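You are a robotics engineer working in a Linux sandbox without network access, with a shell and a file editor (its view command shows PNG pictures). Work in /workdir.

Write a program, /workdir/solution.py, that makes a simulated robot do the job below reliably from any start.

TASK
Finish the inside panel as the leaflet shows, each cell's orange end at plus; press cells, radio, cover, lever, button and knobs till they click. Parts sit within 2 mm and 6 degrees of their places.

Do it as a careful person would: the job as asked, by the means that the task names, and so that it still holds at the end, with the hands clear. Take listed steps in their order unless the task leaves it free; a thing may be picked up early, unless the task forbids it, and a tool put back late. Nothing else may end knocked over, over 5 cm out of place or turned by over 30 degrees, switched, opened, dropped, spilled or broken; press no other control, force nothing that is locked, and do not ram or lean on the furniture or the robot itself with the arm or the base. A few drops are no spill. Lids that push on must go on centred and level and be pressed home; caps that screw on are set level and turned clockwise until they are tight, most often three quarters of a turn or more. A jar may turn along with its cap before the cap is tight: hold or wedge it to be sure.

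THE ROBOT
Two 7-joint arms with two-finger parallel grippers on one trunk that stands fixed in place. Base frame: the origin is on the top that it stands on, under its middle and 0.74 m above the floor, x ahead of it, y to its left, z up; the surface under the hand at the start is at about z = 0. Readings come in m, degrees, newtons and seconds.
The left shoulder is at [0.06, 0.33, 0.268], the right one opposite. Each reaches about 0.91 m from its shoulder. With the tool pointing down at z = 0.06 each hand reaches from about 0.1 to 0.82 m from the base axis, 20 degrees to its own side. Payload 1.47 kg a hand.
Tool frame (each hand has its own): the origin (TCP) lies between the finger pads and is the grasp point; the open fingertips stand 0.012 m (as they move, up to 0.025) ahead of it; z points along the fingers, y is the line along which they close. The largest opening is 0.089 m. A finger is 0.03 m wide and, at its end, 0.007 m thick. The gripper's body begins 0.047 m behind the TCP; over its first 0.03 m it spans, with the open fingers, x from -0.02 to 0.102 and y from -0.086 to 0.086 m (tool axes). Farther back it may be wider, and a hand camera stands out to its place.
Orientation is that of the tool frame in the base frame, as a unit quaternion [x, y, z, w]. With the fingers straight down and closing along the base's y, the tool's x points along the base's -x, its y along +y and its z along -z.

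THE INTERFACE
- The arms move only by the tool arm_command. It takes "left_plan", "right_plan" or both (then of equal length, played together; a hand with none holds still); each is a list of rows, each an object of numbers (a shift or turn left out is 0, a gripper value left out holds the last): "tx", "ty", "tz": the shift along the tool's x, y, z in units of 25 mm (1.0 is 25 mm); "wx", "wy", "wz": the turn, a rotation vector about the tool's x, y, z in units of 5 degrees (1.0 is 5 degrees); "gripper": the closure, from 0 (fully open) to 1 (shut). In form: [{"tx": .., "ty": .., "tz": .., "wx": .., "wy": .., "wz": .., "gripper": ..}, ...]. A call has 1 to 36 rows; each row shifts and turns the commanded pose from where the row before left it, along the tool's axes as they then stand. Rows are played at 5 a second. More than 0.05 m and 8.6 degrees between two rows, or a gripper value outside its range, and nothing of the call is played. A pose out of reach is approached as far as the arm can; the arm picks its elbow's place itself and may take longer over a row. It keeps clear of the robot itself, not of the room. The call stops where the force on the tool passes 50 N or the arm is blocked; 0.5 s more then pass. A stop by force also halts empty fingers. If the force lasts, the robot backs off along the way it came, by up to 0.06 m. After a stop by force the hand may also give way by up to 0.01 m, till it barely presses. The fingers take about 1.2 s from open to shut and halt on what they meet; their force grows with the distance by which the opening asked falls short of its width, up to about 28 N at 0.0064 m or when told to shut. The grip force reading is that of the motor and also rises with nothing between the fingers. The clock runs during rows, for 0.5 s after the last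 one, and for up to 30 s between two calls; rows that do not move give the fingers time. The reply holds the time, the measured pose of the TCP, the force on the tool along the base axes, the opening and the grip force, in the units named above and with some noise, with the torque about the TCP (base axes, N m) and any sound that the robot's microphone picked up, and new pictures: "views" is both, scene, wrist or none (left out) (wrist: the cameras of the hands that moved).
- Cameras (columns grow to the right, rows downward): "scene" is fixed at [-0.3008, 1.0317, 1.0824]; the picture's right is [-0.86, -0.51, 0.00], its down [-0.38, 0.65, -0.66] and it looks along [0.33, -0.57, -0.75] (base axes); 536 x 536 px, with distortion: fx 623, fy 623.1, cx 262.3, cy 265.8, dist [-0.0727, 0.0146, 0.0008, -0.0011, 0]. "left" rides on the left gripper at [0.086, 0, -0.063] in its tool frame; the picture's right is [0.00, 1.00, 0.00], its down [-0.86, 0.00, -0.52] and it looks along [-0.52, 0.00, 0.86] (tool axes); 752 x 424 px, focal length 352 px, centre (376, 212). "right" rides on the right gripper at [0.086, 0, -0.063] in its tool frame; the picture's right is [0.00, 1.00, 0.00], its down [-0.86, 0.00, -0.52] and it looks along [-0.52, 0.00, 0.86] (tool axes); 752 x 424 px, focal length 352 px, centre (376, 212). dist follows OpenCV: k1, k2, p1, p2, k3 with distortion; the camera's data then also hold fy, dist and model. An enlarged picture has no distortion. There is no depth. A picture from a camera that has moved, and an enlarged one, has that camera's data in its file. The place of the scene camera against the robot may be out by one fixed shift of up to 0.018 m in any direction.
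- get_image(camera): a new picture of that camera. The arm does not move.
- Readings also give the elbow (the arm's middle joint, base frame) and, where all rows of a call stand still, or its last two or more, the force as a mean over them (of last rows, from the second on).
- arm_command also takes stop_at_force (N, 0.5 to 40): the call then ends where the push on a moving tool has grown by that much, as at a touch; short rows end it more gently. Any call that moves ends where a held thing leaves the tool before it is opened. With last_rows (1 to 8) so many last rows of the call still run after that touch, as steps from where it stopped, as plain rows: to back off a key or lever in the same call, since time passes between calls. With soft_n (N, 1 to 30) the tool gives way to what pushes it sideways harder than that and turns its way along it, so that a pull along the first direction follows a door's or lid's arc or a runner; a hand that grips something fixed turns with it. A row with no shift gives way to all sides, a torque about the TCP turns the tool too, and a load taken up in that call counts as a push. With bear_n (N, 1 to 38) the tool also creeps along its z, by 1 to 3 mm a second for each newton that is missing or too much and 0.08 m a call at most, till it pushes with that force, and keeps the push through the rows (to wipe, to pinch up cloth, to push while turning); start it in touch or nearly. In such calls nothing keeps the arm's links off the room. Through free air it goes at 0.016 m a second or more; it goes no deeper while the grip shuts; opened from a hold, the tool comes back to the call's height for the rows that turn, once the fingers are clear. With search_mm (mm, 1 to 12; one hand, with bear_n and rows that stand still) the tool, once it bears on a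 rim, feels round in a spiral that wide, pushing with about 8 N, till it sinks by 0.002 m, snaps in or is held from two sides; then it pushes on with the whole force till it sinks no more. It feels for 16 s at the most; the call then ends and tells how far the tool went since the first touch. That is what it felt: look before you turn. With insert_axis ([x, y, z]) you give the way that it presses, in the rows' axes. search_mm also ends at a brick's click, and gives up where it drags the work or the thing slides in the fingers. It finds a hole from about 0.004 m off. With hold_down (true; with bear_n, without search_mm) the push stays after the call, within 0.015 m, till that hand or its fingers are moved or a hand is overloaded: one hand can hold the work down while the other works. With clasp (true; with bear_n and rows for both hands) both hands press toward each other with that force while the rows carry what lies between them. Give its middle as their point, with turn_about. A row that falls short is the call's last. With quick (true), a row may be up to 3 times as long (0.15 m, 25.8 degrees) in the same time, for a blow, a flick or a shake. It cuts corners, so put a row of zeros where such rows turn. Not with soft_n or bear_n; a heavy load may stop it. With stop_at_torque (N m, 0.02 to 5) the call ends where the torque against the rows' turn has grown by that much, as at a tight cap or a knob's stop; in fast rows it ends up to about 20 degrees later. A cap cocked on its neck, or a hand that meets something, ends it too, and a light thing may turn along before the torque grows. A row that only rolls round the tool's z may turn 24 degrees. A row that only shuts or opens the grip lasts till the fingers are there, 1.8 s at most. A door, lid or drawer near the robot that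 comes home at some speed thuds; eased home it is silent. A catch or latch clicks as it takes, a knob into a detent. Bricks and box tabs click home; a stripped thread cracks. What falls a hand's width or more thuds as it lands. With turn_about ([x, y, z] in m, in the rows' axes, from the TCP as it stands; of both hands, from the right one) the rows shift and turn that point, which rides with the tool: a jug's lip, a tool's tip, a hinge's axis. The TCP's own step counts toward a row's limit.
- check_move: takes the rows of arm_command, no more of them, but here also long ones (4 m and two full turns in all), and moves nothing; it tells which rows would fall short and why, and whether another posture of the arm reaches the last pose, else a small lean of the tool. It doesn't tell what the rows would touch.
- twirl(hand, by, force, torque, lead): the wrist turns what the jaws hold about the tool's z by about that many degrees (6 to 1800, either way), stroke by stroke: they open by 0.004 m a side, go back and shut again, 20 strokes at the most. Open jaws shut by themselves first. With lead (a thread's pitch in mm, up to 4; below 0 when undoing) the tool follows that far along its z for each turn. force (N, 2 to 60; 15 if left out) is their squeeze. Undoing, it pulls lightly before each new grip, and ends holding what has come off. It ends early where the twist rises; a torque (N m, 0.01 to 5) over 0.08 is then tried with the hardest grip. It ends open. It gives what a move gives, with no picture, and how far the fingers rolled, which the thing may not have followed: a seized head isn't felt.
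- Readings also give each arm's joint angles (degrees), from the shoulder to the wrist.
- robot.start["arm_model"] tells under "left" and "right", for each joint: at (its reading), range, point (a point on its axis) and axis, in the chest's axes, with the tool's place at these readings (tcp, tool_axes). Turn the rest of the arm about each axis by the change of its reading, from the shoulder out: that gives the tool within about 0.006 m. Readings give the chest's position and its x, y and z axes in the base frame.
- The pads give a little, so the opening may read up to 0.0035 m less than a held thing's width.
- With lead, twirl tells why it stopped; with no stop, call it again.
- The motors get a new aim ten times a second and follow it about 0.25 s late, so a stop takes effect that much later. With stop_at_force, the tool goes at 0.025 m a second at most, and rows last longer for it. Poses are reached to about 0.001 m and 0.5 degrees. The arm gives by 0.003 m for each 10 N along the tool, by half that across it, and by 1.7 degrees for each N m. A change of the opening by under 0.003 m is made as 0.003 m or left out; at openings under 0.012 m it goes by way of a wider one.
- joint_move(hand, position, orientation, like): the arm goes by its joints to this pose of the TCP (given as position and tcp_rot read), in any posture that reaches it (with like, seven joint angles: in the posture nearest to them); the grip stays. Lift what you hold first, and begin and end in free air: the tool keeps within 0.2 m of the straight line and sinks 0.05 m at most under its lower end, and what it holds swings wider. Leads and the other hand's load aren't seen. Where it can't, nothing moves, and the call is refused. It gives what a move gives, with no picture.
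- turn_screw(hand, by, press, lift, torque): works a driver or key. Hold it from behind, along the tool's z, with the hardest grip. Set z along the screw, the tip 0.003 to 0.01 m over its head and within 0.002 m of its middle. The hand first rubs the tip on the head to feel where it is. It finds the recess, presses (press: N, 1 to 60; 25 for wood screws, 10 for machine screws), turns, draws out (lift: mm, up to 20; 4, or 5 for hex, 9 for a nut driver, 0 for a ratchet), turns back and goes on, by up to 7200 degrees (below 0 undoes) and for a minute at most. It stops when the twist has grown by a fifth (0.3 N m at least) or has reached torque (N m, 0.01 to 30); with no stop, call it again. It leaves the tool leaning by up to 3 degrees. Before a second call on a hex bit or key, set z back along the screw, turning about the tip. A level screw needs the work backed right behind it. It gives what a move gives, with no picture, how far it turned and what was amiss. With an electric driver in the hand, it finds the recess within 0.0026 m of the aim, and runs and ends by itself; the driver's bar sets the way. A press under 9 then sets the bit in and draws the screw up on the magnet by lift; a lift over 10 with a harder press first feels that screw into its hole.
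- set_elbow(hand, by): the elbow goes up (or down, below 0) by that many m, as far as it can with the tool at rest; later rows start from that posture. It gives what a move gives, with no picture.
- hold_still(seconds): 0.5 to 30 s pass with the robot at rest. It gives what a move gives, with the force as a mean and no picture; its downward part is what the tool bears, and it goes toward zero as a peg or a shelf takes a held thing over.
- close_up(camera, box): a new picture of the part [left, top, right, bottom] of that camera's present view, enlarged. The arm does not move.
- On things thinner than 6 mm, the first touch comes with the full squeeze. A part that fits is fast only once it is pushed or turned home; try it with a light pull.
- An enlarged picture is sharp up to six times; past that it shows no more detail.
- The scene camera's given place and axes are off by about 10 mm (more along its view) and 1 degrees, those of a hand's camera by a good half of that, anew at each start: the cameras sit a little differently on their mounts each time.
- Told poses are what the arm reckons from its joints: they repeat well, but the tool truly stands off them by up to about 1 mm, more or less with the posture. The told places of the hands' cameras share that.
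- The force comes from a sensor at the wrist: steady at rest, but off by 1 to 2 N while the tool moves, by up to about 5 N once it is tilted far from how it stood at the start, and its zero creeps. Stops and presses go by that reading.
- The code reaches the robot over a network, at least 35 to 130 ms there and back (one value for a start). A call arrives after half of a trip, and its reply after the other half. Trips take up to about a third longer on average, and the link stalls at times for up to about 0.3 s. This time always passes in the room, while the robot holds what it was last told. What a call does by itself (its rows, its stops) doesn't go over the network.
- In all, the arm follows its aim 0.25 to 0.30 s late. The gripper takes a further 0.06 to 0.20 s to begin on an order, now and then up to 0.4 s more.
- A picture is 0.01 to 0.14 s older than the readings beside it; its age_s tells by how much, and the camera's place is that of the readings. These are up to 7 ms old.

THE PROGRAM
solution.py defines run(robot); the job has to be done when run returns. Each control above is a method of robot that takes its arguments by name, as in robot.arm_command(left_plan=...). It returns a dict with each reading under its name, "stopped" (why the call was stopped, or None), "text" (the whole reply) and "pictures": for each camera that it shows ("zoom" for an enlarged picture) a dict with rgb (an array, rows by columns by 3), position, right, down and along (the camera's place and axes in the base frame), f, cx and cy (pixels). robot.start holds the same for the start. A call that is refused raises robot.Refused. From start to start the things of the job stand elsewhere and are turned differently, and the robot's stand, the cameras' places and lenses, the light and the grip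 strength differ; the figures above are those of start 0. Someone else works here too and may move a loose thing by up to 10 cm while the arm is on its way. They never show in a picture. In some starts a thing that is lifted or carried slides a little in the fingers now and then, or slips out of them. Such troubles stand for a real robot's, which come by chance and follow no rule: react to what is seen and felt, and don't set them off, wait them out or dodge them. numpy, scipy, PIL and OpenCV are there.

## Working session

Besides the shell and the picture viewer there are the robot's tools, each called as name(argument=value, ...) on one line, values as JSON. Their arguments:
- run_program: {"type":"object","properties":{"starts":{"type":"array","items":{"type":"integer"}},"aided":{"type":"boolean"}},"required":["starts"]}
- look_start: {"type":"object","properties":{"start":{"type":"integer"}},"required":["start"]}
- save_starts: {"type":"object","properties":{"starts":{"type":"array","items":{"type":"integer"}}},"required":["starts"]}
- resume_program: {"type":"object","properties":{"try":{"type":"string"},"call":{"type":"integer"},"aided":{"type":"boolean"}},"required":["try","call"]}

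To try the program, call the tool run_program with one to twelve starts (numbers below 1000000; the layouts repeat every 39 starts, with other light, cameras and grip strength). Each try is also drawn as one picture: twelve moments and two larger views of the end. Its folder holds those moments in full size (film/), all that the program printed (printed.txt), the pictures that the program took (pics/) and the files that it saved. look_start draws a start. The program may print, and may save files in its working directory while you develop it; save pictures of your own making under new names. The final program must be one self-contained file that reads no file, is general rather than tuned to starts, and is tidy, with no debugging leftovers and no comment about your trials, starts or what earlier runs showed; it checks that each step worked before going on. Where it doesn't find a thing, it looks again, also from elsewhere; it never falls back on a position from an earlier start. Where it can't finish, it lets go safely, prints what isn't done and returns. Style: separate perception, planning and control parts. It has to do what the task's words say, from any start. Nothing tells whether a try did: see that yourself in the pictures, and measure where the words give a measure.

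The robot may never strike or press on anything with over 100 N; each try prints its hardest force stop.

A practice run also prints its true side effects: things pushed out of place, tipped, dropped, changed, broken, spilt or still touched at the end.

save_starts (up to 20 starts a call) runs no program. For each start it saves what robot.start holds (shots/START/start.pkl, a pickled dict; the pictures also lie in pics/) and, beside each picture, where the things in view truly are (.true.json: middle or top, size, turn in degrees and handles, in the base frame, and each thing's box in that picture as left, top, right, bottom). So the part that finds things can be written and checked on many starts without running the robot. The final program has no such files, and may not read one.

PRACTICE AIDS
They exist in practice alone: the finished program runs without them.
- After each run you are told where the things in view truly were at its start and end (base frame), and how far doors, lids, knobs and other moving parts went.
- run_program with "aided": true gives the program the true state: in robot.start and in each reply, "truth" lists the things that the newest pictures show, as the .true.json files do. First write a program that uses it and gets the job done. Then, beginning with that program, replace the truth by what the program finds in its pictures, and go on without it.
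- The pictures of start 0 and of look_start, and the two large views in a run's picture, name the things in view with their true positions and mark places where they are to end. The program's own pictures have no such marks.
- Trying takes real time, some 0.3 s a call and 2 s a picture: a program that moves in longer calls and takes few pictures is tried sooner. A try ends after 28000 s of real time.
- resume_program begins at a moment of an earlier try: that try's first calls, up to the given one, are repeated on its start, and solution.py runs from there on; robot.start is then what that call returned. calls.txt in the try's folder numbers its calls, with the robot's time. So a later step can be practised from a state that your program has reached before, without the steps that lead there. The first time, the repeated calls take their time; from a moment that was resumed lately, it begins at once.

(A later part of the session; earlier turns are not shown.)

```bash
cd /workdir && cat dev/build.sh && cat src/a_geometry.py src/b1_hand.py src/b2_parts.py
```

```text
#!/bin/bash
# usage: build.sh [extra dev files]  -> solution.py
cd /workdir
python3 - "$@" <<'PY'
import glob,sys
parts=[open(f).read().rstrip('\n') for f in sorted(glob.glob('src/*.py'))+sys.argv[1:]]
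open('solution.py','w').write('\n\n\n'.join(parts)+'\n')
PY
python3 -m py_compile solution.py && wc -l solution.py
"""Assembles the inside panel as its leaflet shows.

Lengths are in millimetres and angles in degrees; poses are 4 x 4 matrices.
The parts of this file: geometry, models, perception, planning, control and the job.
"""
import contextlib
import copy
import functools
import itertools
from dataclasses import dataclass, field, replace

import cv2
import numpy as np
from scipy import ndimage
from scipy.sparse.csgraph import dijkstra
from scipy.spatial import ConvexHull
from scipy.spatial.transform import Rotation


# ======================================================================================
# Geometry
# ======================================================================================

X, Y, Z = np.eye(3)


def pose(position=(0, 0, 0), rotation=np.eye(3)):
    T = np.eye(4)
    T[:3, :3], T[:3, 3] = rotation, position
    return T


def shift(x=0.0, y=0.0, z=0.0):
    return pose((x, y, z))


def turn(axis, angle):
    return pose(rotation=Rotation.from_rotvec(np.asarray(axis) * angle, degrees=True).as_matrix())


def twist(six):
    """The pose for a shift and a rotation vector."""
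    return pose(six[:3], Rotation.from_rotvec(six[3:], degrees=True).as_matrix())


def untwist(T):
    return np.r_[T[:3, 3], Rotation.from_matrix(T[:3, :3]).as_rotvec(degrees=True)]


inverse = np.linalg.inv


def carry(T, points):
    """The points as one pose moves them, or as each of several poses does."""
    points = np.asarray(points, float)
    moved = points @ np.swapaxes(T[..., :3, :3], -1, -2)
    return moved + (T[..., :3, 3] if points.ndim == 1 else T[..., None, :3, 3])


def norm(v):
    return np.linalg.norm(v, axis=-1)


def unit(v):
    return v / np.maximum(norm(v), 1e-12)[..., None]


def apart(A, B):
    """Distance and angle between two poses."""
    six = untwist(inverse(A) @ B)
    return norm(six[:3]), norm(six[3:])


def tilt_of(direction):
    """Angle between a direction and straight up."""
    return np.degrees(np.arccos(np.clip(direction[..., 2], -1, 1)))


def rectangle(x, y, corner=0.0):
    """Outline of a rectangle about the origin, its corners rounded by the given radius."""
    if not corner:
        return np.array([[x, y], [-x, y], [-x, -y], [x, -y]]) / 2
    angles = np.radians([90 * k + a for k in range(4) for a in (0, 30, 60, 90)])
    centres = np.repeat(rectangle(x - 2 * corner, y - 2 * corner), 4, axis=0)
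    return centres + corner * np.c_[np.cos(angles), np.sin(angles)]


def circle(diameter, sides=24):
    angles = np.arange(sides) * 2 * np.pi / sides
    return diameter / 2 * np.c_[np.cos(angles), np.sin(angles)]


def at_height(outline, z):
    return np.c_[outline, np.full(len(outline), float(z))]


def loft(*layers):
    """Corners of the convex solid through the given (outline, height) layers."""
    return np.concatenate([at_height(outline, z) for outline, z in layers])


def slab(x, y, low, high, corner=0.0, top=0.0, bottom=0.0, at=(0, 0)):
    """A rectangular solid; top and bottom are the chamfers of its two ends."""
    def outline(inset):
        return rectangle(x - 2 * inset, y - 2 * inset, corner and max(corner - inset, 0.3)) + at
    return loft((outline(bottom), low), (outline(0), low + bottom), (outline(0), high - top), (outline(top), high))


def disc(diameter, low, high, top=0.0, bottom=0.0, sides=24):
    insets = (bottom, low), (0, low + bottom), (0, high - top), (top, high)
    return loft(*[(circle(diameter - 2 * inset, sides), z) for inset, z in insets])


def block(xs, ys, zs):
    return np.array(np.meshgrid(xs, ys, zs), float).reshape(3, -1).T


def lattice(low, high, pitch):
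    """Points that fill a box, its faces included."""
    return block(*[np.linspace(a, b, int(np.ceil((b - a) / pitch)) + 1) for a, b in zip(low, high)])


class Solid:
    """A convex solid with its faces and edges."""

    def __init__(self, corners):
        hull = ConvexHull(corners)
        self.corners = corners[hull.vertices]
        self.planes = np.unique(hull.equations.round(5), axis=0)
        self.edges = []
        for face, neighbours in enumerate(hull.neighbors):
            for k, other in enumerate(neighbours):
                one, two = hull.equations[face, :3], hull.equations[other, :3]
                if other > face and one @ two < 0.9995:
                    self.edges.append((*corners[np.delete(hull.simplices[face], k)], one, two))

    def hides(self, points, eye, skin=0.08):
        """Whether the solid stands between each point and the eye."""
        height = points @ self.planes[:, :3].T + self.planes[:, 3] + skin
        rate = (eye - points) @ self.planes[:, :3].T
        crossing = -height / np.where(np.abs(rate) < 1e-9, 1e-9, rate)
        enter = np.where(rate <= -1e-9, crossing, 0).max(axis=1)
        leave = np.where(rate > -1e-9, crossing, 1).min(axis=1)
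        return enter < leave

    def distance(self, points):
        """A lower bound of the distance to the points, negative inside."""
        return (points @ self.planes[:, :3].T + self.planes[:, 3]).max(axis=-1)

    def roof(self, T, places):
        """Height of the solid's top over each place (x, y) when it stands at T; nothing where it isn't."""
        planes = self.planes @ inverse(T)
        slope = np.where(np.abs(planes[:, 2]) < 1e-4, 1e-4, planes[:, 2])
        level = -(places @ planes[:, :2].T + planes[:, 3]) / slope
        top, bottom = level[..., slope > 0].min(axis=-1), level[..., slope < 0].max(axis=-1)
        return np.where(top >= bottom, top, 0.0)


class Shape:
    """Convex solids and outlines drawn on them, sampled into the edge points that a camera can see."""

    def __init__(self, solids, marks=(), spacing=1.0):
        self.solids, self.spacing = [Solid(corners) for corners in solids], spacing
        self.corners = np.concatenate([solid.corners for solid in self.solids])
        self.low, self.high = self.corners.min(axis=0), self.corners.max(axis=0)
        self.middle = (self.low + self.high) / 2
        self.radius = norm(self.corners - self.middle).max()
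        edges = [(*edge, 0.0) for solid in self.solids for edge in solid.edges]
        for loop, facing in marks:
            edges += [(a, b, facing, facing, 1.5) for a, b in zip(loop, np.roll(loop, -1, axis=0))]
        rows = []
        for a, b, one, two, lift in edges:
            count = int(norm(b - a) / spacing + 0.6)
            rows += [np.r_[a + (b - a) * (k + 0.5) / count, unit(b - a), one, two, lift] for k in range(count)]
        rows = np.array(rows)
        self.points, self.tangents, self.one, self.two, self.lift = np.split(rows, [3, 6, 9, 12], axis=1)
        self.crease = ((self.one * self.two).sum(axis=1) < 0.8) | (self.lift[:, 0] > 0)

    def hides(self, points, eye, skin=0.08):
        return np.any([solid.hides(points, eye, skin) for solid in self.solids], axis=0)

    def distance(self, points):
        return np.min([solid.distance(points) for solid in self.solids], axis=0)

    def seen_from(self, eye):
        """Indices of the edge points in sight, and which of them lie on the rim of their solid."""
        sight = unit(eye - self.points)
        one, two = (self.one * sight).sum(axis=1) > 0, (self.two * sight).sum(axis=1) > 0
        index = np.flatnonzero(np.where(self.crease, one | two, one ^ two))
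        index = index[~self.hides(self.points[index] + self.lift[index] * self.one[index], eye)]
        return index, (one ^ two)[index]
# ======================================================================================
# Models: the hand
# ======================================================================================

FULL_GAP = 88.8
CAMERA = pose((86.2, 0, -62.9), Rotation.from_euler('zy', (90, -31.05), degrees=True).as_matrix())
FOCAL, PICTURE = 351.5, np.array([752, 424])
DOWN = turn(Y, 180)


def tip_reach(gap):
    """How far the fingertips stand ahead of the TCP; the linkage swings them on a circle."""
    return np.sqrt(55.0 ** 2 - (gap / 2 - 9.0) ** 2) - 30.0


@functools.cache
def finger_shape(gap, ends_only=False):
    """Both fingers in the tool frame."""
    tip, solids = tip_reach(gap), []
    for side in (1, -1):
        for plate in (slab(32, 40, 2, 7, corner=4), slab(30, 38, 0, 2, corner=3)):
            solids.append(np.c_[plate[:, 0], side * (gap / 2 + plate[:, 2]), tip - 20 + plate[:, 1]])
        if not ends_only:
            solids.append(block((-8, 8), side * (gap / 2 + np.array([7, 13.5])), (tip - 50, tip - 7)))
            solids.append(block((-14, 14), side * (gap / 2 + np.array([2, 18])), (tip - 70, tip - 40)))
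    return Shape(solids, spacing=0.7)


def hand_boxes(gap, opened):
    """Boxes (low, high) that hold the hand while it opens from one gap to another: the fingers, then the rest."""
    inner, outer, tip = gap / 2, opened / 2, max(tip_reach(gap), tip_reach(opened))
    fingers = np.array([[(-16, inner, tip - 42), (16, outer + 7, tip - 1.2)],
                        [(-13.5, inner, tip - 3), (13.5, outer + 7, tip)],
                        [(-8, inner + 7, tip - 42), (8, outer + 13.5, tip - 6.5)]])
    links = np.array([[(-16, inner, -50), (16, outer + 20, tip - 40)], [(-10, 20, -92), (10, outer + 42, -44)]])
    body = np.array([[(-24, -50, -85), (26, 50, -47)], [(-38, -50, -160), (38, 50, -85)],
                     [(-58, -18, -122), (-38, 18, -84)], [(38, -8, -130), (80, 8, -85)],
                     [(73, -16, -102), (112, 16, -62)]])
    return [np.concatenate([boxes, np.sort(boxes * [1, -1, 1], axis=1), *more])
            for boxes, more in ((fingers, []), (links, [body]))]


@functools.cache
def hand_skin(gap, opened):
    """Points on the faces of the hand's boxes: those of the fingers, and those of the rest."""
    skins = []
    for boxes, pitch in zip(hand_boxes(gap, opened), (3.0, 12.0)):
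        points = [(lattice(low, high, pitch), low, high) for low, high in boxes]
        skins.append(np.concatenate([p[((p == low) | (p == high)).any(axis=1)] for p, low, high in points]))
    return skins


def box_distance(boxes, points):
    """Distance from the nearest of the points (..., n, 3) to the nearest box."""
    points = points[..., None, :]
    outside = np.maximum(np.maximum(boxes[:, 0] - points, points - boxes[:, 1]), 0)
    return np.sqrt((outside ** 2).sum(axis=-1).min(axis=(-1, -2)))
# ======================================================================================
# Models: the parts, the housing and the furniture
#
# A part's frame has its origin at the foot of the axis along which it goes in, and is parallel to the
# housing's frame once the part is home. That lies in the middle of the housing's top, y toward the knobs.
# ======================================================================================

# Tests on a view's colour: (blue over red, want of green, brightness), all in logarithms.
HUES = {
    'blue': lambda colour: colour[..., 0] > 0.45,
    'red': lambda colour: (colour[..., 0] < -0.6) & (colour[..., 1] > 0.45),
    'yellow': lambda colour: (colour[..., 0] < -0.6) & (colour[..., 1] < 0.45),
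}


@dataclass
class Pinch:
    """Two opposite faces that the pads can take: a frame between them with its y across, and their half sizes."""
    frame: np.ndarray
    width: float
    half: tuple
    cost: float = 0.0
    leans: tuple = tuple(range(0, 360, 15))     # the directions from which the fingers may come


def pinch(across, at, width, half, cost=0.0):
    lie = {'x': turn(Z, 90), 'y': np.eye(4), 'z': turn(X, 90)}[across]
    return [Pinch(shift(*at) @ lie, width, half, cost)]


def round_pinches(diameter, low, high, cost=0.0):
    return [Pinch(shift(z=(low + high) / 2) @ turn(Z, angle), diameter, (0, (high - low) / 2), cost)
            for angle in range(0, 180, 15)]


@dataclass
class Badge:
    """A mark that tells the ends of a part apart."""
    points: np.ndarray
    hue: str                    # None for print
    flip: np.ndarray            # turns the part end for end
    facing: np.ndarray          # the line along which it is seen best


@dataclass(eq=False)
class Kind:
    name: str
    shape: Shape
    pinches: list
    order: int                  # in how many positions about its axis it looks the same
    seats: list                 # where it ends in the housing's frame
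    lead: float                 # how far above its seat it first meets its socket
    loose: tuple = (0,)         # how far above its seat the fingers may let it go
    clicks: bool = True
    bite: float = 3.0           # how far the pads must reach onto its faces
    axis: np.ndarray = field(default_factory=lambda: Z)
    hue: str = None
    badge: Badge = None
    base: 'Kind' = None         # the part that forms its socket, where the housing doesn't

    @property
    def turns(self):
        return np.array([turn(self.axis, 360 * k / self.order) for k in range(self.order)])

    def upright(self, T):
        """The same pose with a part that can roll rolled until its z points highest."""
        return T @ turn(X, -np.degrees(np.arctan2(T[2, 1], T[2, 2]))) if self.axis is X else T

    def probes(self):
        """Points on its edges, enough to tell what it touches."""
        return np.r_[self.shape.points[::7], self.shape.corners]

    def filling(self):
        points = lattice(self.shape.low + 0.3, self.shape.high - 0.3, max(1.2, self.shape.radius / 22))
        return points[self.shape.distance(points) < 0]


def mark(outline, z, at=(0, 0)):
    return at_height(outline + at, z), Z


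def carrier_shape():
    solids = [slab(58, 90, 0, 3, bottom=0.8)] + [slab(3, 90, 2.8, 20.5, top=0.6, at=(x, 0)) for x in (27.5, -27.5)]
    solids += [slab(24, 3, 2.8, 8.5, top=0.7, at=(0, y + side)) for y in CELL_ROWS for side in (9, -9)]
    return Shape(solids, [mark(rectangle(3, 6.6), 3.3, (-16.5, y)) for y in CELL_ROWS], spacing=0.8)


def knob_kind(name, blade, diameter, shoulder, y, hue=None):
    shape = Shape([slab(blade, 4, 0, 9.5, bottom=0.6), disc(diameter, 9, shoulder, top=1, bottom=0.8),
                   slab(diameter - 0.4, 8.2, shoulder - 0.5, 26, corner=2.2, top=1)], spacing=0.5)
    fin = (0, 0, (shoulder + 25) / 2), (25 - shoulder) / 2
    pinches = (pinch('y', fin[0], 8.2, (diameter / 2 - 2.5, fin[1]))
               + pinch('x', fin[0], diameter - 0.4, (2, fin[1]), cost=3)
               + pinch('y', (0, 0, 5), 4, (blade / 2, 4), cost=2) + pinch('x', (0, 0, 5), blade, (2, 4), cost=2)
               + round_pinches(diameter, 9.8, shoulder - 1, cost=2))
    return Kind(name, shape, pinches, 2, [shift(0, y, -9)], lead=9, loose=(0, 2), hue=hue)


CELL_ROWS = (32.25, 10.75, -10.75, -32.25)
POCKET, HUB = -110.0, 12.0
LYING = turn(Y, 90)

RADIO = Kind(
    'radio', Shape([slab(28, 10, 0, 25, bottom=0.8)], spacing=0.5),
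    pinch('y', (0, 0, 13), 10, (14, 12)) + pinch('x', (0, 0, 13), 28, (5, 12), cost=0.5)
    + pinch('z', (0, 0, 12.5), 25, (13, 4.2), cost=1),
    2, [shift(0, -40, -15)], lead=15, loose=(0, 3), hue='blue',
    badge=Badge(lattice((-9, -2, 25.1), (9, 2, 25.1), 0.4), None, shift(z=25) @ turn(Y, 180), Z))
CARRIER = Kind(
    'carrier', carrier_shape(),
    pinch('x', (0, 0, 10.5), 58, (45, 9.5))
    + pinch('x', (27.5, 0, 14), 3, (45, 6), cost=3) + pinch('x', (-27.5, 0, 14), 3, (45, 6), cost=3),
    1, [shift(0, POCKET, -15)], lead=15, loose=(0, 2, 4), clicks=False,
    badge=Badge(np.concatenate([lattice((16, y - 2, 3.4), (20, y + 2, 3.4), 0.8) for y in CELL_ROWS]
                               + [lattice((26.8, -40, 20.7), (28.2, 40, 20.7), 1.4)]), 'red', turn(Z, 180), Y))
CELL = Kind(
    'cell', Shape([carry(LYING, solid) for solid in (disc(14.26, -25, 10, bottom=0.7), disc(14.26, 10, 24.1, top=0.7),
                                                     disc(5, 21, 25, sides=12))], spacing=0.6),
    [Pinch(turn(X, roll), 14.26, (23.5, 0), abs(roll) / 15, tuple(range(135, 226, 5))) for roll in (0, 15, -15, 30, -30)],
    24, [shift(0, POCKET + y, -4.9) for y in CELL_ROWS], lead=17, loose=(7, 9, 11, 13), bite=1.2, axis=X,
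    hue='yellow', base=CARRIER,
    badge=Badge(carry(LYING, disc(14.5, 13, 22, top=0.1, bottom=0.1)), 'yellow', turn(Z, 180), Y))
COVER = Kind(
    'cover', Shape([slab(66, 100, 0, 9, corner=5, top=1), slab(32, 12, 8.5, 17.7, corner=2, top=0.8)], spacing=0.8),
    pinch('y', (0, 0, 13), 12, (14, 4)) + pinch('x', (0, 0, 13), 32, (4, 4), cost=1)
    + pinch('x', (0, 0, 4), 66, (45, 4), cost=1),
    2, [shift(0, POCKET, 0)], lead=6)
CASSETTE = Kind(
    'cassette', Shape([disc(32, 0, 9.9, top=0.2, bottom=0.5), slab(40, 6, 0, 9.9), disc(22, 9.5, 18, top=1)],
                      [mark(rectangle(10.35, 10.35), 18), mark(rectangle(8.5, 8.5), 17)], spacing=0.5),
    round_pinches(22, 10, 17) + round_pinches(32, 0.5, 9.7, cost=1),
    2, [shift(0, HUB, -10)], lead=10, loose=(0, 3), clicks=False, hue='yellow')
SPINDLE = Kind(
    'spindle', Shape([slab(8, 8, 0, 40, top=0.8, bottom=0.8)], spacing=0.5),
    pinch('x', (0, 0, 20), 8, (4, 19)) + pinch('y', (0, 0, 20), 8, (4, 19)),
    4, [shift(0, HUB, -15)], lead=23, loose=(0, 4), clicks=False, base=CASSETTE)
LEVER = Kind(
    'lever', Shape([disc(24, 0, 22.5, bottom=0.8), slab(35, 94, 22, 31, corner=5, top=1, bottom=1, at=(0, -25))],
                   [mark(circle(10.4, 12), 31), mark(circle(8.4, 12), 30)], spacing=0.7),
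    pinch('x', (0, 0, 26.5), 35, (17, 3.5)) + pinch('x', (0, -42, 26.5), 35, (25, 3.5), cost=0.5)
    + pinch('z', (0, -44, 26.5), 9, (16.5, 27), cost=1) + round_pinches(24, 1, 22, cost=2),
    1, [shift(0, HUB, 8)], lead=17, base=SPINDLE)
BUTTON = Kind(
    'button', Shape([disc(8, 0, 7.5, bottom=0.7, sides=16), disc(21, 6.8, 14.5, top=1.5)], spacing=0.5),
    round_pinches(20.6, 7.2, 13) + round_pinches(8, 0.7, 6.8, cost=1) + pinch('z', (0, 0, 7.25), 14.5, (2.4, 2.4), cost=2),
    24, [shift(0, HUB, 32)], lead=7, base=LEVER)
RED_KNOB = knob_kind('privacy knob', 8, 23, 13, 115.5, 'red')
BLACK_KNOB = knob_kind('thumb knob', 12, 27, 14, 68)

STEPS = (RADIO, CARRIER, CELL, COVER, CASSETTE, SPINDLE, LEVER, BUTTON, RED_KNOB, BLACK_KNOB)
PALE = (CARRIER, SPINDLE, BUTTON)       # their colour is lost on the white boards


def housing_shape():
    marks = [mark(circle(4.5, 12), 0.5, at) for at in ((26, -53.8), (-26, -53.8), (0, 157.5))]
    marks.append(mark(circle(5, 12), 0, (26, -18)))
    for wider, z in ((2, 0), (0, -1)):
        for across, along, y in ((58.4, 90.4, POCKET), (28.2, 10.2, -40), (12.3, 4.3, 68), (8.3, 4.3, 115.5)):
            marks.append(mark(rectangle(across + wider, along + wider), z, (0, y)))
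        half = circle(32.9 + wider, 32)[1:16:2]
        notch = np.array([40.4 + wider, 6.4 + wider]) / 2
        half[[0, -1], 1] = notch[1]
        half = np.r_[[notch], half, [notch * [-1, 1]]]
        marks.append(mark(np.r_[half, -half], z, (0, HUB)))
    return Shape([slab(70, 335, -26, 0, corner=7.5, top=1, at=(0, -1))], marks, spacing=0.8)


HOUSING = housing_shape()
HOUSING_TOP = 35.0
POCKET_WALLS = Shape([block(xs, ys, (-26, 0)) for xs, ys in (
    ((-35, 35), (POCKET + 45.5, 166.5)), ((-35, 35), (-168.5, POCKET - 45.5)),
    ((-35, -29.5), (-168, 0)), ((29.5, 35), (-168, 0)))], spacing=50)
SUNKEN = shift(z=-0.7)      # walls that hide what lies in the housing must leave the chamfers of its sockets in sight
FIXTURE = Shape([block((-59, 47), (-192, 192), (-35, -22)), block((-42, 42), (-175, 175), (-26, -10))], spacing=4)
HOLDER = (-35, 75, 5)       # where the spindle stands on the parts board
PEGS = Shape([slab(26, 26, 5, 18, at=HOLDER[:2]), slab(22, 18, 5, 15, at=(-35, 15)), slab(22, 18, 5, 15, at=(-35, -45)),
              slab(7.6, 7.6, 5, 20, at=(35, 73)), slab(20, 9, 5, 27, at=(35, 5)),
              disc(16, 5, 13, sides=12) + (35, -88, 0)], spacing=2)
PARTS_BOARD = Shape([slab(140, 220, 0, 5, corner=6)] + [peg.corners for peg in PEGS.solids], spacing=2)
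CELL_BOARD = Shape([slab(70, 190, 0, 5, corner=6, top=0.7)] + [slab(28, 3, 4.8, 10.5, top=0.8, at=(0, 48 * k + side))
                                                      for k in (-1.5, -0.5, 0.5, 1.5) for side in (9, -9)], spacing=2)
BOARDS, BOARD_TOP = (PARTS_BOARD, CELL_BOARD), 5.0
EASEL = Shape([np.r_[block((-96, 97), (-210, 210), (0, 3)), block((55, 97), (-210, 210), (265,))]], spacing=5)
MAST = Shape([disc(106, 0, 55), block((-140, 35), (-35, 35), (50, 90)), block((-140, 73), (-26, 26), (86, 103)),
              loft((circle(44, 8) + (-5, 0), 100), (circle(44, 8) + (-200, 0), 1000))], spacing=20)
ARM_FOOT = Shape([disc(130, 0, 12), disc(96, 0, 200), block((-95, -40), (-30, 30), (0, 55))], spacing=20)
BEHIND = Shape([block((-700, -130), (-1000, 1000), (0, 330))], spacing=200)     # room that the cameras never see
BEYOND = Shape([block((0, 800), (-1500, 1500), (0, 1500))], spacing=500)        # past the table's far edge
AHEAD = Shape([block((360, 800), (-700, 700), (0, 268))], spacing=200)          # where the easel may stand
```

```bash
cd /workdir && cat src/b3_arm.py src/b4_world.py src/c1_fit.py
```

```text
# ======================================================================================
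# Models: the arms
# ======================================================================================

FOLDED = np.array([0, 0, 0, 180, 0, 0, 0.0])

# Chains of balls (x, y, z, radius) round each link of the folded right arm, measured from its foot; the left arm
# is its mirror image. The foot and the fingers also have the larger balls that the robot itself keeps free.
LINK_CHAINS = [
    [[(0, 0, 20, 48), (0, 0, 140, 48)], [(-50, 0, 35, 30), (-70, 0, 35, 28)], [(-24, 0, 82, 64), (14, 0, 85, 64)]],
    [[(0, 0, 170, 48), (0, 0, 268, 50), (0, 45, 268, 48)]],
    [[(0, 70, 268, 50), (0, 70, 385, 50), (0, 0, 385, 48)]],
    [[(0, 0, 420, 44), (0, 0, 480, 44), (52, 25, 561, 46), (52, -20, 561, 44)]],
    [[(52, -62, 561, 46), (130, -62, 525, 44), (130, -62, 425, 44), (130, 0, 425, 44)]],
    [[(130, 0, 385, 41), (130, 0, 218, 41)]],
    [[(130, 58, 218, 42), (206, 10, 210, 42), (206, 0, 150, 42)]],
]
# The same for the hand, in the tool frame.
HAND_CHAINS = [
    [(0, 0, -140, 42), (2, 0, -85, 40)], [(2, -35, -72, 32), (2, 35, -72, 32)], [(-42, 0, -103, 28)],
    [(45, 0, -112, 22), (92, 0, -82, 29)],
]


def ball_chain(stations, pitch=24.0):
    stations = np.array(stations, float)
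    runs = [np.linspace(a, b, int(norm(b[:3] - a[:3]) / pitch) + 2)[1:] for a, b in zip(stations, stations[1:])]
    return np.concatenate([stations[:1], *runs])


def hand_balls(gap):
    """Balls (x, y, z, radius) that cover the hand, in the tool frame."""
    out, tip = gap / 2, tip_reach(gap)
    fingers = [(x, side * (out + y), z, radius) for side in (1, -1) for x, y, z, radius in (
        (0, 0, tip - 14, 29), (0, 12, tip - 48, 21), (0, 22, -62, 24))]
    return np.concatenate([ball_chain(chain) for chain in HAND_CHAINS] + [fingers])


class Arm:
    """Forward and inverse kinematics for many postures at once."""

    def __init__(self, model, chest):
        self.limits = np.array(model['range'], float)
        self.zero = np.array(model['at'], float)
        self.points = carry(chest, np.array(model['point']) * 1000)
        self.axes = unit(np.array(model['axis']) @ chest[:3, :3].T)
        axes = Rotation.from_matrix(np.array(model['tool_axes']).T).as_matrix()
        self.tool_at_zero = chest @ pose(np.array(model['tcp']) * 1000, axes)
        self.foot = self.points[0] * [1, 1, 0]
        self.sense = np.sign(self.axes[0, 2])
        unfold = [inverse(link) @ shift(*self.foot) for link in self.links(FOLDED[None])[0]]
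        chains = [(k, ball_chain(chain)) for k, link in enumerate(LINK_CHAINS) for chain in link]
        self.link_of = np.concatenate([[k] * len(balls) for k, balls in chains])
        self.centres = np.concatenate([carry(unfold[k], balls[:, :3] * (1, self.sense, 1)) for k, balls in chains])
        self.radii = np.concatenate([balls[:, 3] for _, balls in chains])

    def links(self, postures):
        """How each link (the foot first) has moved from the reference posture: (n, 8, 4, 4)."""
        angles = np.radians(postures - self.zero)
        links = np.tile(np.eye(4), (len(postures), 8, 1, 1))
        for k, (axis, point) in enumerate(zip(self.axes, self.points)):
            cross = np.cross(np.eye(3), axis)
            sin, cos = np.sin(angles[:, k, None, None]), np.cos(angles[:, k, None, None])
            joint = links[:, k + 1]
            joint[:, :3, :3] += sin * cross + (1 - cos) * (cross @ cross)
            joint[:, :3, 3] = point - joint[:, :3, :3] @ point
            links[:, k + 1] = links[:, k] @ joint
        return links

    def tool(self, postures):
        return (self.links(np.atleast_2d(postures))[:, 7] @ self.tool_at_zero).reshape(*np.shape(postures)[:-1], 4, 4)

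    def balls(self, postures, on_tool):
        """Centres (n, m, 3), radii and link numbers of the balls round the arm and of those on its tool."""
        links = self.links(postures)
        link_of = np.r_[self.link_of, np.full(len(on_tool), 7)]
        centres = np.r_[self.centres, carry(self.tool_at_zero, on_tool[:, :3])]
        moved = links[:, link_of]
        centres = np.einsum('nmij,mj->nmi', moved[..., :3, :3], centres) + moved[..., :3, 3]
        return centres, np.r_[self.radii, on_tool[:, 3]], link_of

    def solve(self, targets, seeds, rounds=30, relax=0.3):
        """Postures near the seeds for the tool poses, relaxed toward an upright elbow, and whether they reach."""
        q = np.array(seeds, float)
        for count in range(rounds + 1):
            links = self.links(q)
            tools = links[:, 7] @ self.tool_at_zero
            spin = Rotation.from_matrix(targets[..., :3, :3] @ tools[:, :3, :3].transpose(0, 2, 1)).as_rotvec()
            error = np.c_[(targets[..., :3, 3] - tools[:, :3, 3]) / 300, spin]
            if count == rounds:
                return q, (norm(error) < 0.004) & (self.slack(q) > 3)
            axes = np.einsum('nkij,kj->nki', links[:, :7, :3, :3], self.axes)
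            points = np.einsum('nkij,kj->nki', links[:, :7, :3, :3], self.points) + links[:, :7, :3, 3]
            columns = np.concatenate([np.cross(axes, tools[:, None, :3, 3] - points) / 300, axes], axis=2)
            rows = columns.transpose(0, 2, 1)
            wish = 3 * (np.clip(q, self.limits[:, 0] + 20, self.limits[:, 1] - 20) - q) - q * [0, 0, 1, 0, 0, 0, 0]
            wish = np.radians(wish) * relax * (count < rounds - 5)
            effort = np.linalg.solve(rows @ columns + 0.002 * np.eye(6), error[..., None] - rows @ wish[..., None])
            step = np.degrees(wish + (columns @ effort)[..., 0])
            q += step * np.minimum(1, 25 / np.maximum(np.abs(step).max(axis=1, keepdims=True), 1e-9))
            q[:, ::2] = (q[:, ::2] + 180) % 360 - 180
            q[:, 1::2] = np.clip(q[:, 1::2], *self.limits[1::2].T)

    def slack(self, postures):
        """Angle left to the nearest joint limit."""
        return np.minimum(postures - self.limits[:, 0], self.limits[:, 1] - postures).min(axis=-1)
# ======================================================================================
# Models: what is known of the table
# ======================================================================================

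@dataclass(eq=False)
class Thing:
    shape: Shape
    pose: np.ndarray
    kind: Kind = None
    seat: np.ndarray = None     # its pose in the housing, once it is home
    leaning: bool = False
    proud: bool = False         # in its socket, but still to be pressed

    @property
    def middle(self):
        return carry(self.pose, self.shape.middle)

    @property
    def solids(self):
        """What it takes up; the housing's pocket is free."""
        return (POCKET_WALLS if self.shape is HOUSING else self.shape).solids

    @property
    def corners(self):
        return carry(self.pose, self.shape.corners)


class Patch(Thing):
    """Something on the table that isn't yet known: its size, and the share of it that has each hue."""

    def __init__(self, T, size, hues):
        super().__init__(Shape([slab(*size, 0, 32)], spacing=10), T)
        self.size, self.hues = np.sort(size), hues
        self.suspect = None     # the kind of part that it is thought to be
        self.stray = False      # whether that part has fallen or been moved, so that it may lie anyhow
        self.looks = []         # the directions from which it has been looked at
        self.toward = np.zeros(2)       # the line along which to look next
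        self.views = []

    @classmethod
    def of(cls, kind, T, level=0.0):
        """The patch that a part at this pose would make."""
        place, size, angle = cv2.minAreaRect(carry(T, kind.shape.corners)[:, :2].astype(np.float32))
        patch = cls(shift(*place, level) @ turn(Z, angle), np.maximum(size, 25), {})
        patch.suspect = kind
        return patch

    def misfit(self, kind):
        """How unlikely it is to be a part of this kind; below 0 where it is thought to be one."""
        size = np.sort(kind.shape.high - kind.shape.low)[1:]
        unlike = 1.5 if not self.hues else norm(np.log((self.size + 4) / (size + 4))) * 3 + sum(
            abs(min(share * 4, 1) - (hue == kind.hue)) for hue, share in self.hues.items())
        return unlike if not self.suspect else min(unlike, 4) / 4 - 1.1 if kind is self.suspect else 9.0


@dataclass(eq=False)
class Load:
    """A part in the fingers, with its pose in the tool's frame."""
    kind: Kind
    in_tool: np.ndarray
    width: float
    sound: bool = True          # whether it is still held by the faces by which it was taken


class World:
    def __init__(self, start):
        chest = pose(np.array(start['chest position']) * 1000, np.array(start['chest axes']).T)
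        self.arms = {hand: Arm(start['arm_model'][hand], chest) for hand in ('left', 'right')}
        self.things = [Thing(MAST, np.eye(4))] + [Thing(ARM_FOOT, shift(*arm.foot)) for arm in self.arms.values()]
        self.table = None
        self.postures, self.gaps, self.loads = {}, {}, {hand: None for hand in self.arms}

    def besides(self, *things):
        return [thing for thing in self.things if thing not in things]

    def with_shape(self, shape):
        return next((thing for thing in self.things if thing.shape is shape), None)

    @property
    def housing(self):
        return self.with_shape(HOUSING)

    @property
    def patches(self):
        return [thing for thing in self.things if isinstance(thing, Patch)]

    @property
    def furniture(self):
        return [thing for thing in self.besides(*self.patches) if not thing.kind]

    @property
    def bounds(self):
        """The room behind the robot and past the table, which is not charted and so not entered."""
        far = 660 if self.table is None else max(660, self.table[:, 0].max())
        return [Thing(BEHIND, np.eye(4)), Thing(BEYOND, shift(far))]

    def stands_in(self, hand, posture, slack):
        return np.abs(self.postures[hand] - posture).max() < slack

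    def loose(self, *kinds):
        return [thing for thing in self.things if thing.kind in kinds and thing.seat is None]

    def home(self, *kinds):
        return [thing for thing in self.things if thing.kind in kinds and thing.seat is not None]

    def unfinished(self, kind):
        """How many seats of the kind are not yet properly filled."""
        return len(kind.seats) - sum(not thing.proud for thing in self.home(kind))

    def free_seats(self, kind):
        return [seat for seat in kind.seats if all(apart(seat, thing.seat)[0] > 8 for thing in self.home(kind))]

    def level_at(self, places):
        """Height of the mat, board, fixture or housing at each place (x, y)."""
        return np.max([thing.shape.solids[0].roof(thing.pose, places) for thing in self.things
                       if thing.shape in (*BOARDS, FIXTURE, HOUSING)], axis=0, initial=0)

    def ground_under(self, points, slack=1.5):
        """Heights of the known things under each point, and at four places just beside it: (5, n)."""
        places = points[:, :2] + np.r_[[(0, 0)], circle(2 * slack, 4)][:, None]
        near = [thing for thing in self.besides(*self.patches) if thing.shape not in (MAST, ARM_FOOT, EASEL)
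                and norm(points - thing.middle).min() < thing.shape.radius + 40]
        return np.max([np.zeros(places.shape[:2])] + [solid.roof(thing.pose, places) for thing in near
                                                      for solid in thing.solids], axis=0)

    def mark(self, kind, T):
        """Notes a place where a part has to be looked at again."""
        self.things.append(Patch.of(kind, T, self.level_at(carry(T, [kind.shape.middle])[:, :2]).item()))
        return self.things[-1]

    def lose(self, kind, T):
        """Notes where a part was last known to be."""
        self.mark(kind, T).stray = True

    def strays(self, kind):
        return [patch for patch in self.patches if patch.stray and patch.suspect is kind]

    def inside_table(self, places):
        """How far each place lies from the table's edge."""
        return np.array([cv2.pointPolygonTest(self.table.astype(np.float32), place[:2].tolist(), True) for place in places])

    def place_housing(self, T):
        """Moves the housing with all that is fixed to it."""
        for thing in [self.housing, self.with_shape(FIXTURE)] + self.home(*STEPS):
            thing.pose = T if thing.seat is None else T @ thing.seat


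# ======================================================================================
# Perception: pictures and the fitting of shapes to them
# ======================================================================================

class View:
    """A hand camera's picture with the pose of the tool and of the camera (x to the right, y down, z along)."""

    def __init__(self, picture, tcp, mount):
        axes = Rotation.from_matrix(np.array([picture[k] for k in ('right', 'down', 'along')]).T).as_matrix()
        self.tool = pose(tcp, axes @ CAMERA[:3, :3].T)
        self.pose = self.tool @ mount
        self.focal = float(picture['f'])
        self.centre = np.array([picture['cx'], picture['cy']]) - 0.5
        self.rgb = np.asarray(picture['rgb'])
        self.size = np.array(self.rgb.shape[1::-1])
        self.blockers = []      # (shape, pose) of what is known to stand in the picture
        self.foreign = None     # for each pixel, how unlike the bare ground it is
        self.taken = None       # for each pixel, whether it shows something on which no part can lie

    def tone(self):
        return 255 * (self.rgb.astype(np.float32) / 255) ** 0.7

    def colour(self):
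        """For each pixel, in logarithms: how much bluer than red it is, how poor in green, and how bright."""
        levels = np.log(cv2.GaussianBlur(self.rgb.astype(np.float32), (0, 0), 1.5) + 8)
        return levels @ np.array([[-1, 1, 1 / 3], [0, -2, 1 / 3], [1, 1, 1 / 3]], np.float32)

    def placed(self, T):
        """The same picture as if the camera had this pose, with nothing in the way."""
        view = copy.copy(self)
        view.pose, view.blockers = T, []
        return view

    def window(self, point, pitch, half):
        """A square piece of the view round a point, with one pixel for each pitch mm there."""
        scale = self.depth(point) / self.focal / pitch
        view, offset = copy.copy(self), half - scale * self.project(point)
        view.focal, view.centre, view.size = scale * self.focal, scale * self.centre + offset, np.full(2, 2 * half + 1)
        for layer in ('tone', 'foreign', 'taken'):
            smooth = cv2.GaussianBlur(getattr(self, layer), (0, 0), 0.4 / scale)
            setattr(view, layer, cv2.warpAffine(smooth, np.c_[scale * np.eye(2), offset], view.size,
                                                borderMode=cv2.BORDER_REPLICATE))
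        return view

    @property
    def eye(self):
        return self.pose[:3, 3]

    def depth(self, points):
        return (points - self.eye) @ self.pose[:3, 2]

    def project(self, points):
        local = (points - self.eye) @ self.pose[:3, :3]
        return local[..., :2] / np.maximum(local[..., 2:], 1.0) * self.focal + self.centre

    def rays(self, pixels):
        flat = (np.asarray(pixels, float) - self.centre) / self.focal
        return np.concatenate([flat, np.ones_like(flat[..., :1])], axis=-1) @ self.pose[:3, :3].T

    def on_level(self, pixels, z):
        rays = self.rays(pixels)
        return self.eye + rays * ((z - self.eye[2]) / np.minimum(rays[..., 2:], -1e-3))

    def holds(self, pixels, margin=0.0):
        return ((pixels >= margin) & (pixels <= self.size - 1 - margin)).all(axis=-1)

    def blocked(self, points, skin=-0.5):
        """Whether one of the shapes known to be in the picture hides each point."""
        hidden = np.zeros(len(points), bool)
        for shape, T in self.blockers:
            back = inverse(T)
            hidden |= shape.hides(carry(back, points), carry(back, self.eye), skin)
        return hidden

    def cover(self, placed, margin=0.0, shrink=1):
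        """The pixels that the (shape, pose) pairs cover, with a margin in mm, in a picture so many times smaller."""
        mask = np.zeros(self.size[::-1] // shrink, np.uint8)
        for shape, T in placed:
            for solid in shape.solids:
                corners = carry(inverse(self.pose) @ T, solid.corners)
                front, back = corners[corners[:, 2] > 30], corners[corners[:, 2] <= 30, None]
                cuts = front + (back - front) * (front[:, 2:] - 30) / (front[:, 2:] - back[..., 2:])
                corners = np.r_[front, cuts.reshape(-1, 3)]
                if margin:
                    corners = (corners[:, None] + at_height(circle(2 * margin, 8), 0)).reshape(-1, 3)
                if len(corners):
                    pixels = (corners[:, :2] / corners[:, 2:] * self.focal + self.centre + 0.5) / shrink - 0.5
                    cv2.fillConvexPoly(mask, cv2.convexHull((pixels * 4).round().astype(np.int32)), 1, shift=2)
        return mask > 0

    @staticmethod
    def sample(image, pixels):
        grid = pixels.reshape(len(pixels), -1, 2).astype(np.float32)
        values = cv2.remap(image, grid[..., 0], grid[..., 1], cv2.INTER_LINEAR, borderMode=cv2.BORDER_REPLICATE)
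        return values.reshape(*pixels.shape[:-1], *image.shape[2:])

    def edges_near(self, pixels, normals, reach, keep=5):
        """Offsets (pixels along the normals) and weights of the strongest edges near each pixel."""
        offsets = np.arange(-int(reach) - 4, int(reach) + 4.1, 0.5)
        along = normals[:, ::-1] * [1, -1]
        lines = pixels[:, None] + offsets[:, None] * normals[:, None]
        profile = sum(self.sample(self.tone, lines + k * along[:, None]) for k in (-2, -1, 0, 1, 2)) / 5
        slope = 2 * norm(ndimage.gaussian_filter1d(profile, 1.4, axis=1, order=1))
        before, here, after = slope[:, 5:-7], slope[:, 6:-6], slope[:, 7:-5]
        broad = ndimage.minimum_filter1d(slope, 13, axis=1)[:, 6:-6]
        strength = np.where((here > before) & (here >= after), np.maximum(here - broad - 1.0, 0), 0)
        place = offsets[6:-6] + 0.25 * (before - after) / np.minimum(before - 2 * here + after, -1e-6)
        best = np.argsort(-strength, axis=1)[:, :keep]
        strength = np.take_along_axis(strength, best, axis=1)
        return np.take_along_axis(place, best, axis=1), strength / (strength + 3.0)


@dataclass
class Fit:
    pose: np.ndarray
    support: float              # share of the edges in sight that the pictures confirm
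    outline: float              # the same for the outline alone
    length: float               # of the edges in sight, as they appear


def edge_evidence(view, shape, T, frame, reach, most):
    """For the edge points in sight: how they move with the frame, and the picture's edges near them (mm)."""
    index, rim = shape.seen_from(carry(inverse(T), view.eye))
    points = carry(T, shape.points[index])
    usable = np.flatnonzero(view.holds(view.project(points), 4) & (view.depth(points) > 20))
    usable = usable[~view.blocked(points[usable])]
    stride = shape.spacing * max(1, len(usable) / most)
    usable = usable[np.linspace(0, len(usable) - 1, min(most, len(usable))).astype(int)]
    index, rim, points = index[usable], rim[usable], points[usable]
    pixels = view.project(points)
    along = view.project(points + shape.tangents[index] @ T[:3, :3].T * 0.1) - pixels
    scale = view.focal / view.depth(points)
    usable = norm(along) > 0.02 * scale
    if usable.sum() < 6:
        return None
    rim, points, pixels, scale = rim[usable], points[usable], pixels[usable], scale[usable]
    normals, lengths = unit(along[usable])[:, ::-1] * [1, -1], stride * norm(along[usable]) / scale / 0.1
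    motions = [np.broadcast_to(axis, points.shape) for axis in frame[:3, :3].T]
    motions += [np.radians(np.cross(axis, points - frame[:3, 3])) for axis in frame[:3, :3].T]
    rates = np.array([((view.project(points + 0.01 * m) - pixels) * normals).sum(axis=1) for m in motions]).T
    offsets, weights = view.edges_near(pixels, normals, np.clip(reach * np.median(scale), 3, 70))
    return rates * 100 / scale[:, None], offsets / scale[:, None], weights, 1 / scale, rim, lengths


def fit_shape(sights, start, spread, frame=None, reach=3.0, most=400):
    """Moves a shape until its edges lie on those of the pictures.

    sights lists (view, shape) or (view, shape, offset), the offset leading from the fitted pose to the
    shape's pose in that view. spread tells how far the start may be off along and about the frame's axes.
    """
    spread = np.maximum(np.asarray(spread, float), 1e-4)
    local = np.eye(4) if frame is None else inverse(start) @ frame
    random = np.random.default_rng(0)
    T, total = start, np.zeros(6)
    while True:
        found = [edge_evidence(view, shape, (offset[0] if offset else np.eye(4)) @ T,
                               (offset[0] if offset else np.eye(4)) @ T @ local, 1.5 * reach, most)
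                 for view, shape, *offset in sights]
        found = [item for item in found if item]
        if not found:
            return Fit(start, 0.0, 0.0, 0.0)
        rates, offsets, weights, pixel, rim, lengths = (np.concatenate(column) for column in zip(*found))
        fine = np.hypot(0.08, 0.45 * pixel)
        steps = np.zeros((1, 6))
        if reach > 0.5:
            steps = random.normal(size=(400, 6)) * spread
            motion = np.sqrt(((steps @ rates.T) ** 2).mean(axis=1))
            steps *= np.minimum(1, random.uniform(0.1, 0.8, 400) * reach / np.maximum(motion, 1e-6))[:, None]
            steps[0] = 0
        for width, count in zip(np.geomspace(max(reach / 4, 0.1), max(reach / 12, 0.05), 7), (24, 16, 12, 8, 6, 4, 1)):
            sigma = np.maximum(width, fine)
            error = offsets - (steps @ rates.T)[..., None]
            near = weights * np.exp(-0.5 * (error / sigma[:, None]) ** 2)
            merit = near.max(axis=2).sum(axis=1) - 1.5 * (((total + steps) / spread) ** 2).sum(axis=1)
            best = np.argsort(-merit)[:count]
            steps, error, near = steps[best], error[best], near[best]
            share = near.max(axis=2) / sigma ** 2
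            pull = (near ** 3 * error).sum(axis=2) / np.maximum((near ** 3).sum(axis=2), 1e-30)
            information = (rates.T * share[:, None]) @ rates / 3
            gradient = (share * pull) @ rates / 3 - (total + steps) / spread ** 2
            steps = steps + np.linalg.solve(information + np.diag(spread ** -2), gradient[..., None])[..., 0]
        T = T @ local @ twist(steps[0]) @ inverse(local)
        total += steps[0]
        if reach <= 0.35:
            agree = (weights * np.exp(-0.5 * (error[0] / np.hypot(0.15, 1.5 * fine)[:, None]) ** 2)).max(axis=1)
            return Fit(T, agree.mean(), agree[rim].mean() if rim.any() else 0.0, lengths.sum())
        reach = max(reach / 2.2, 0.35)
```

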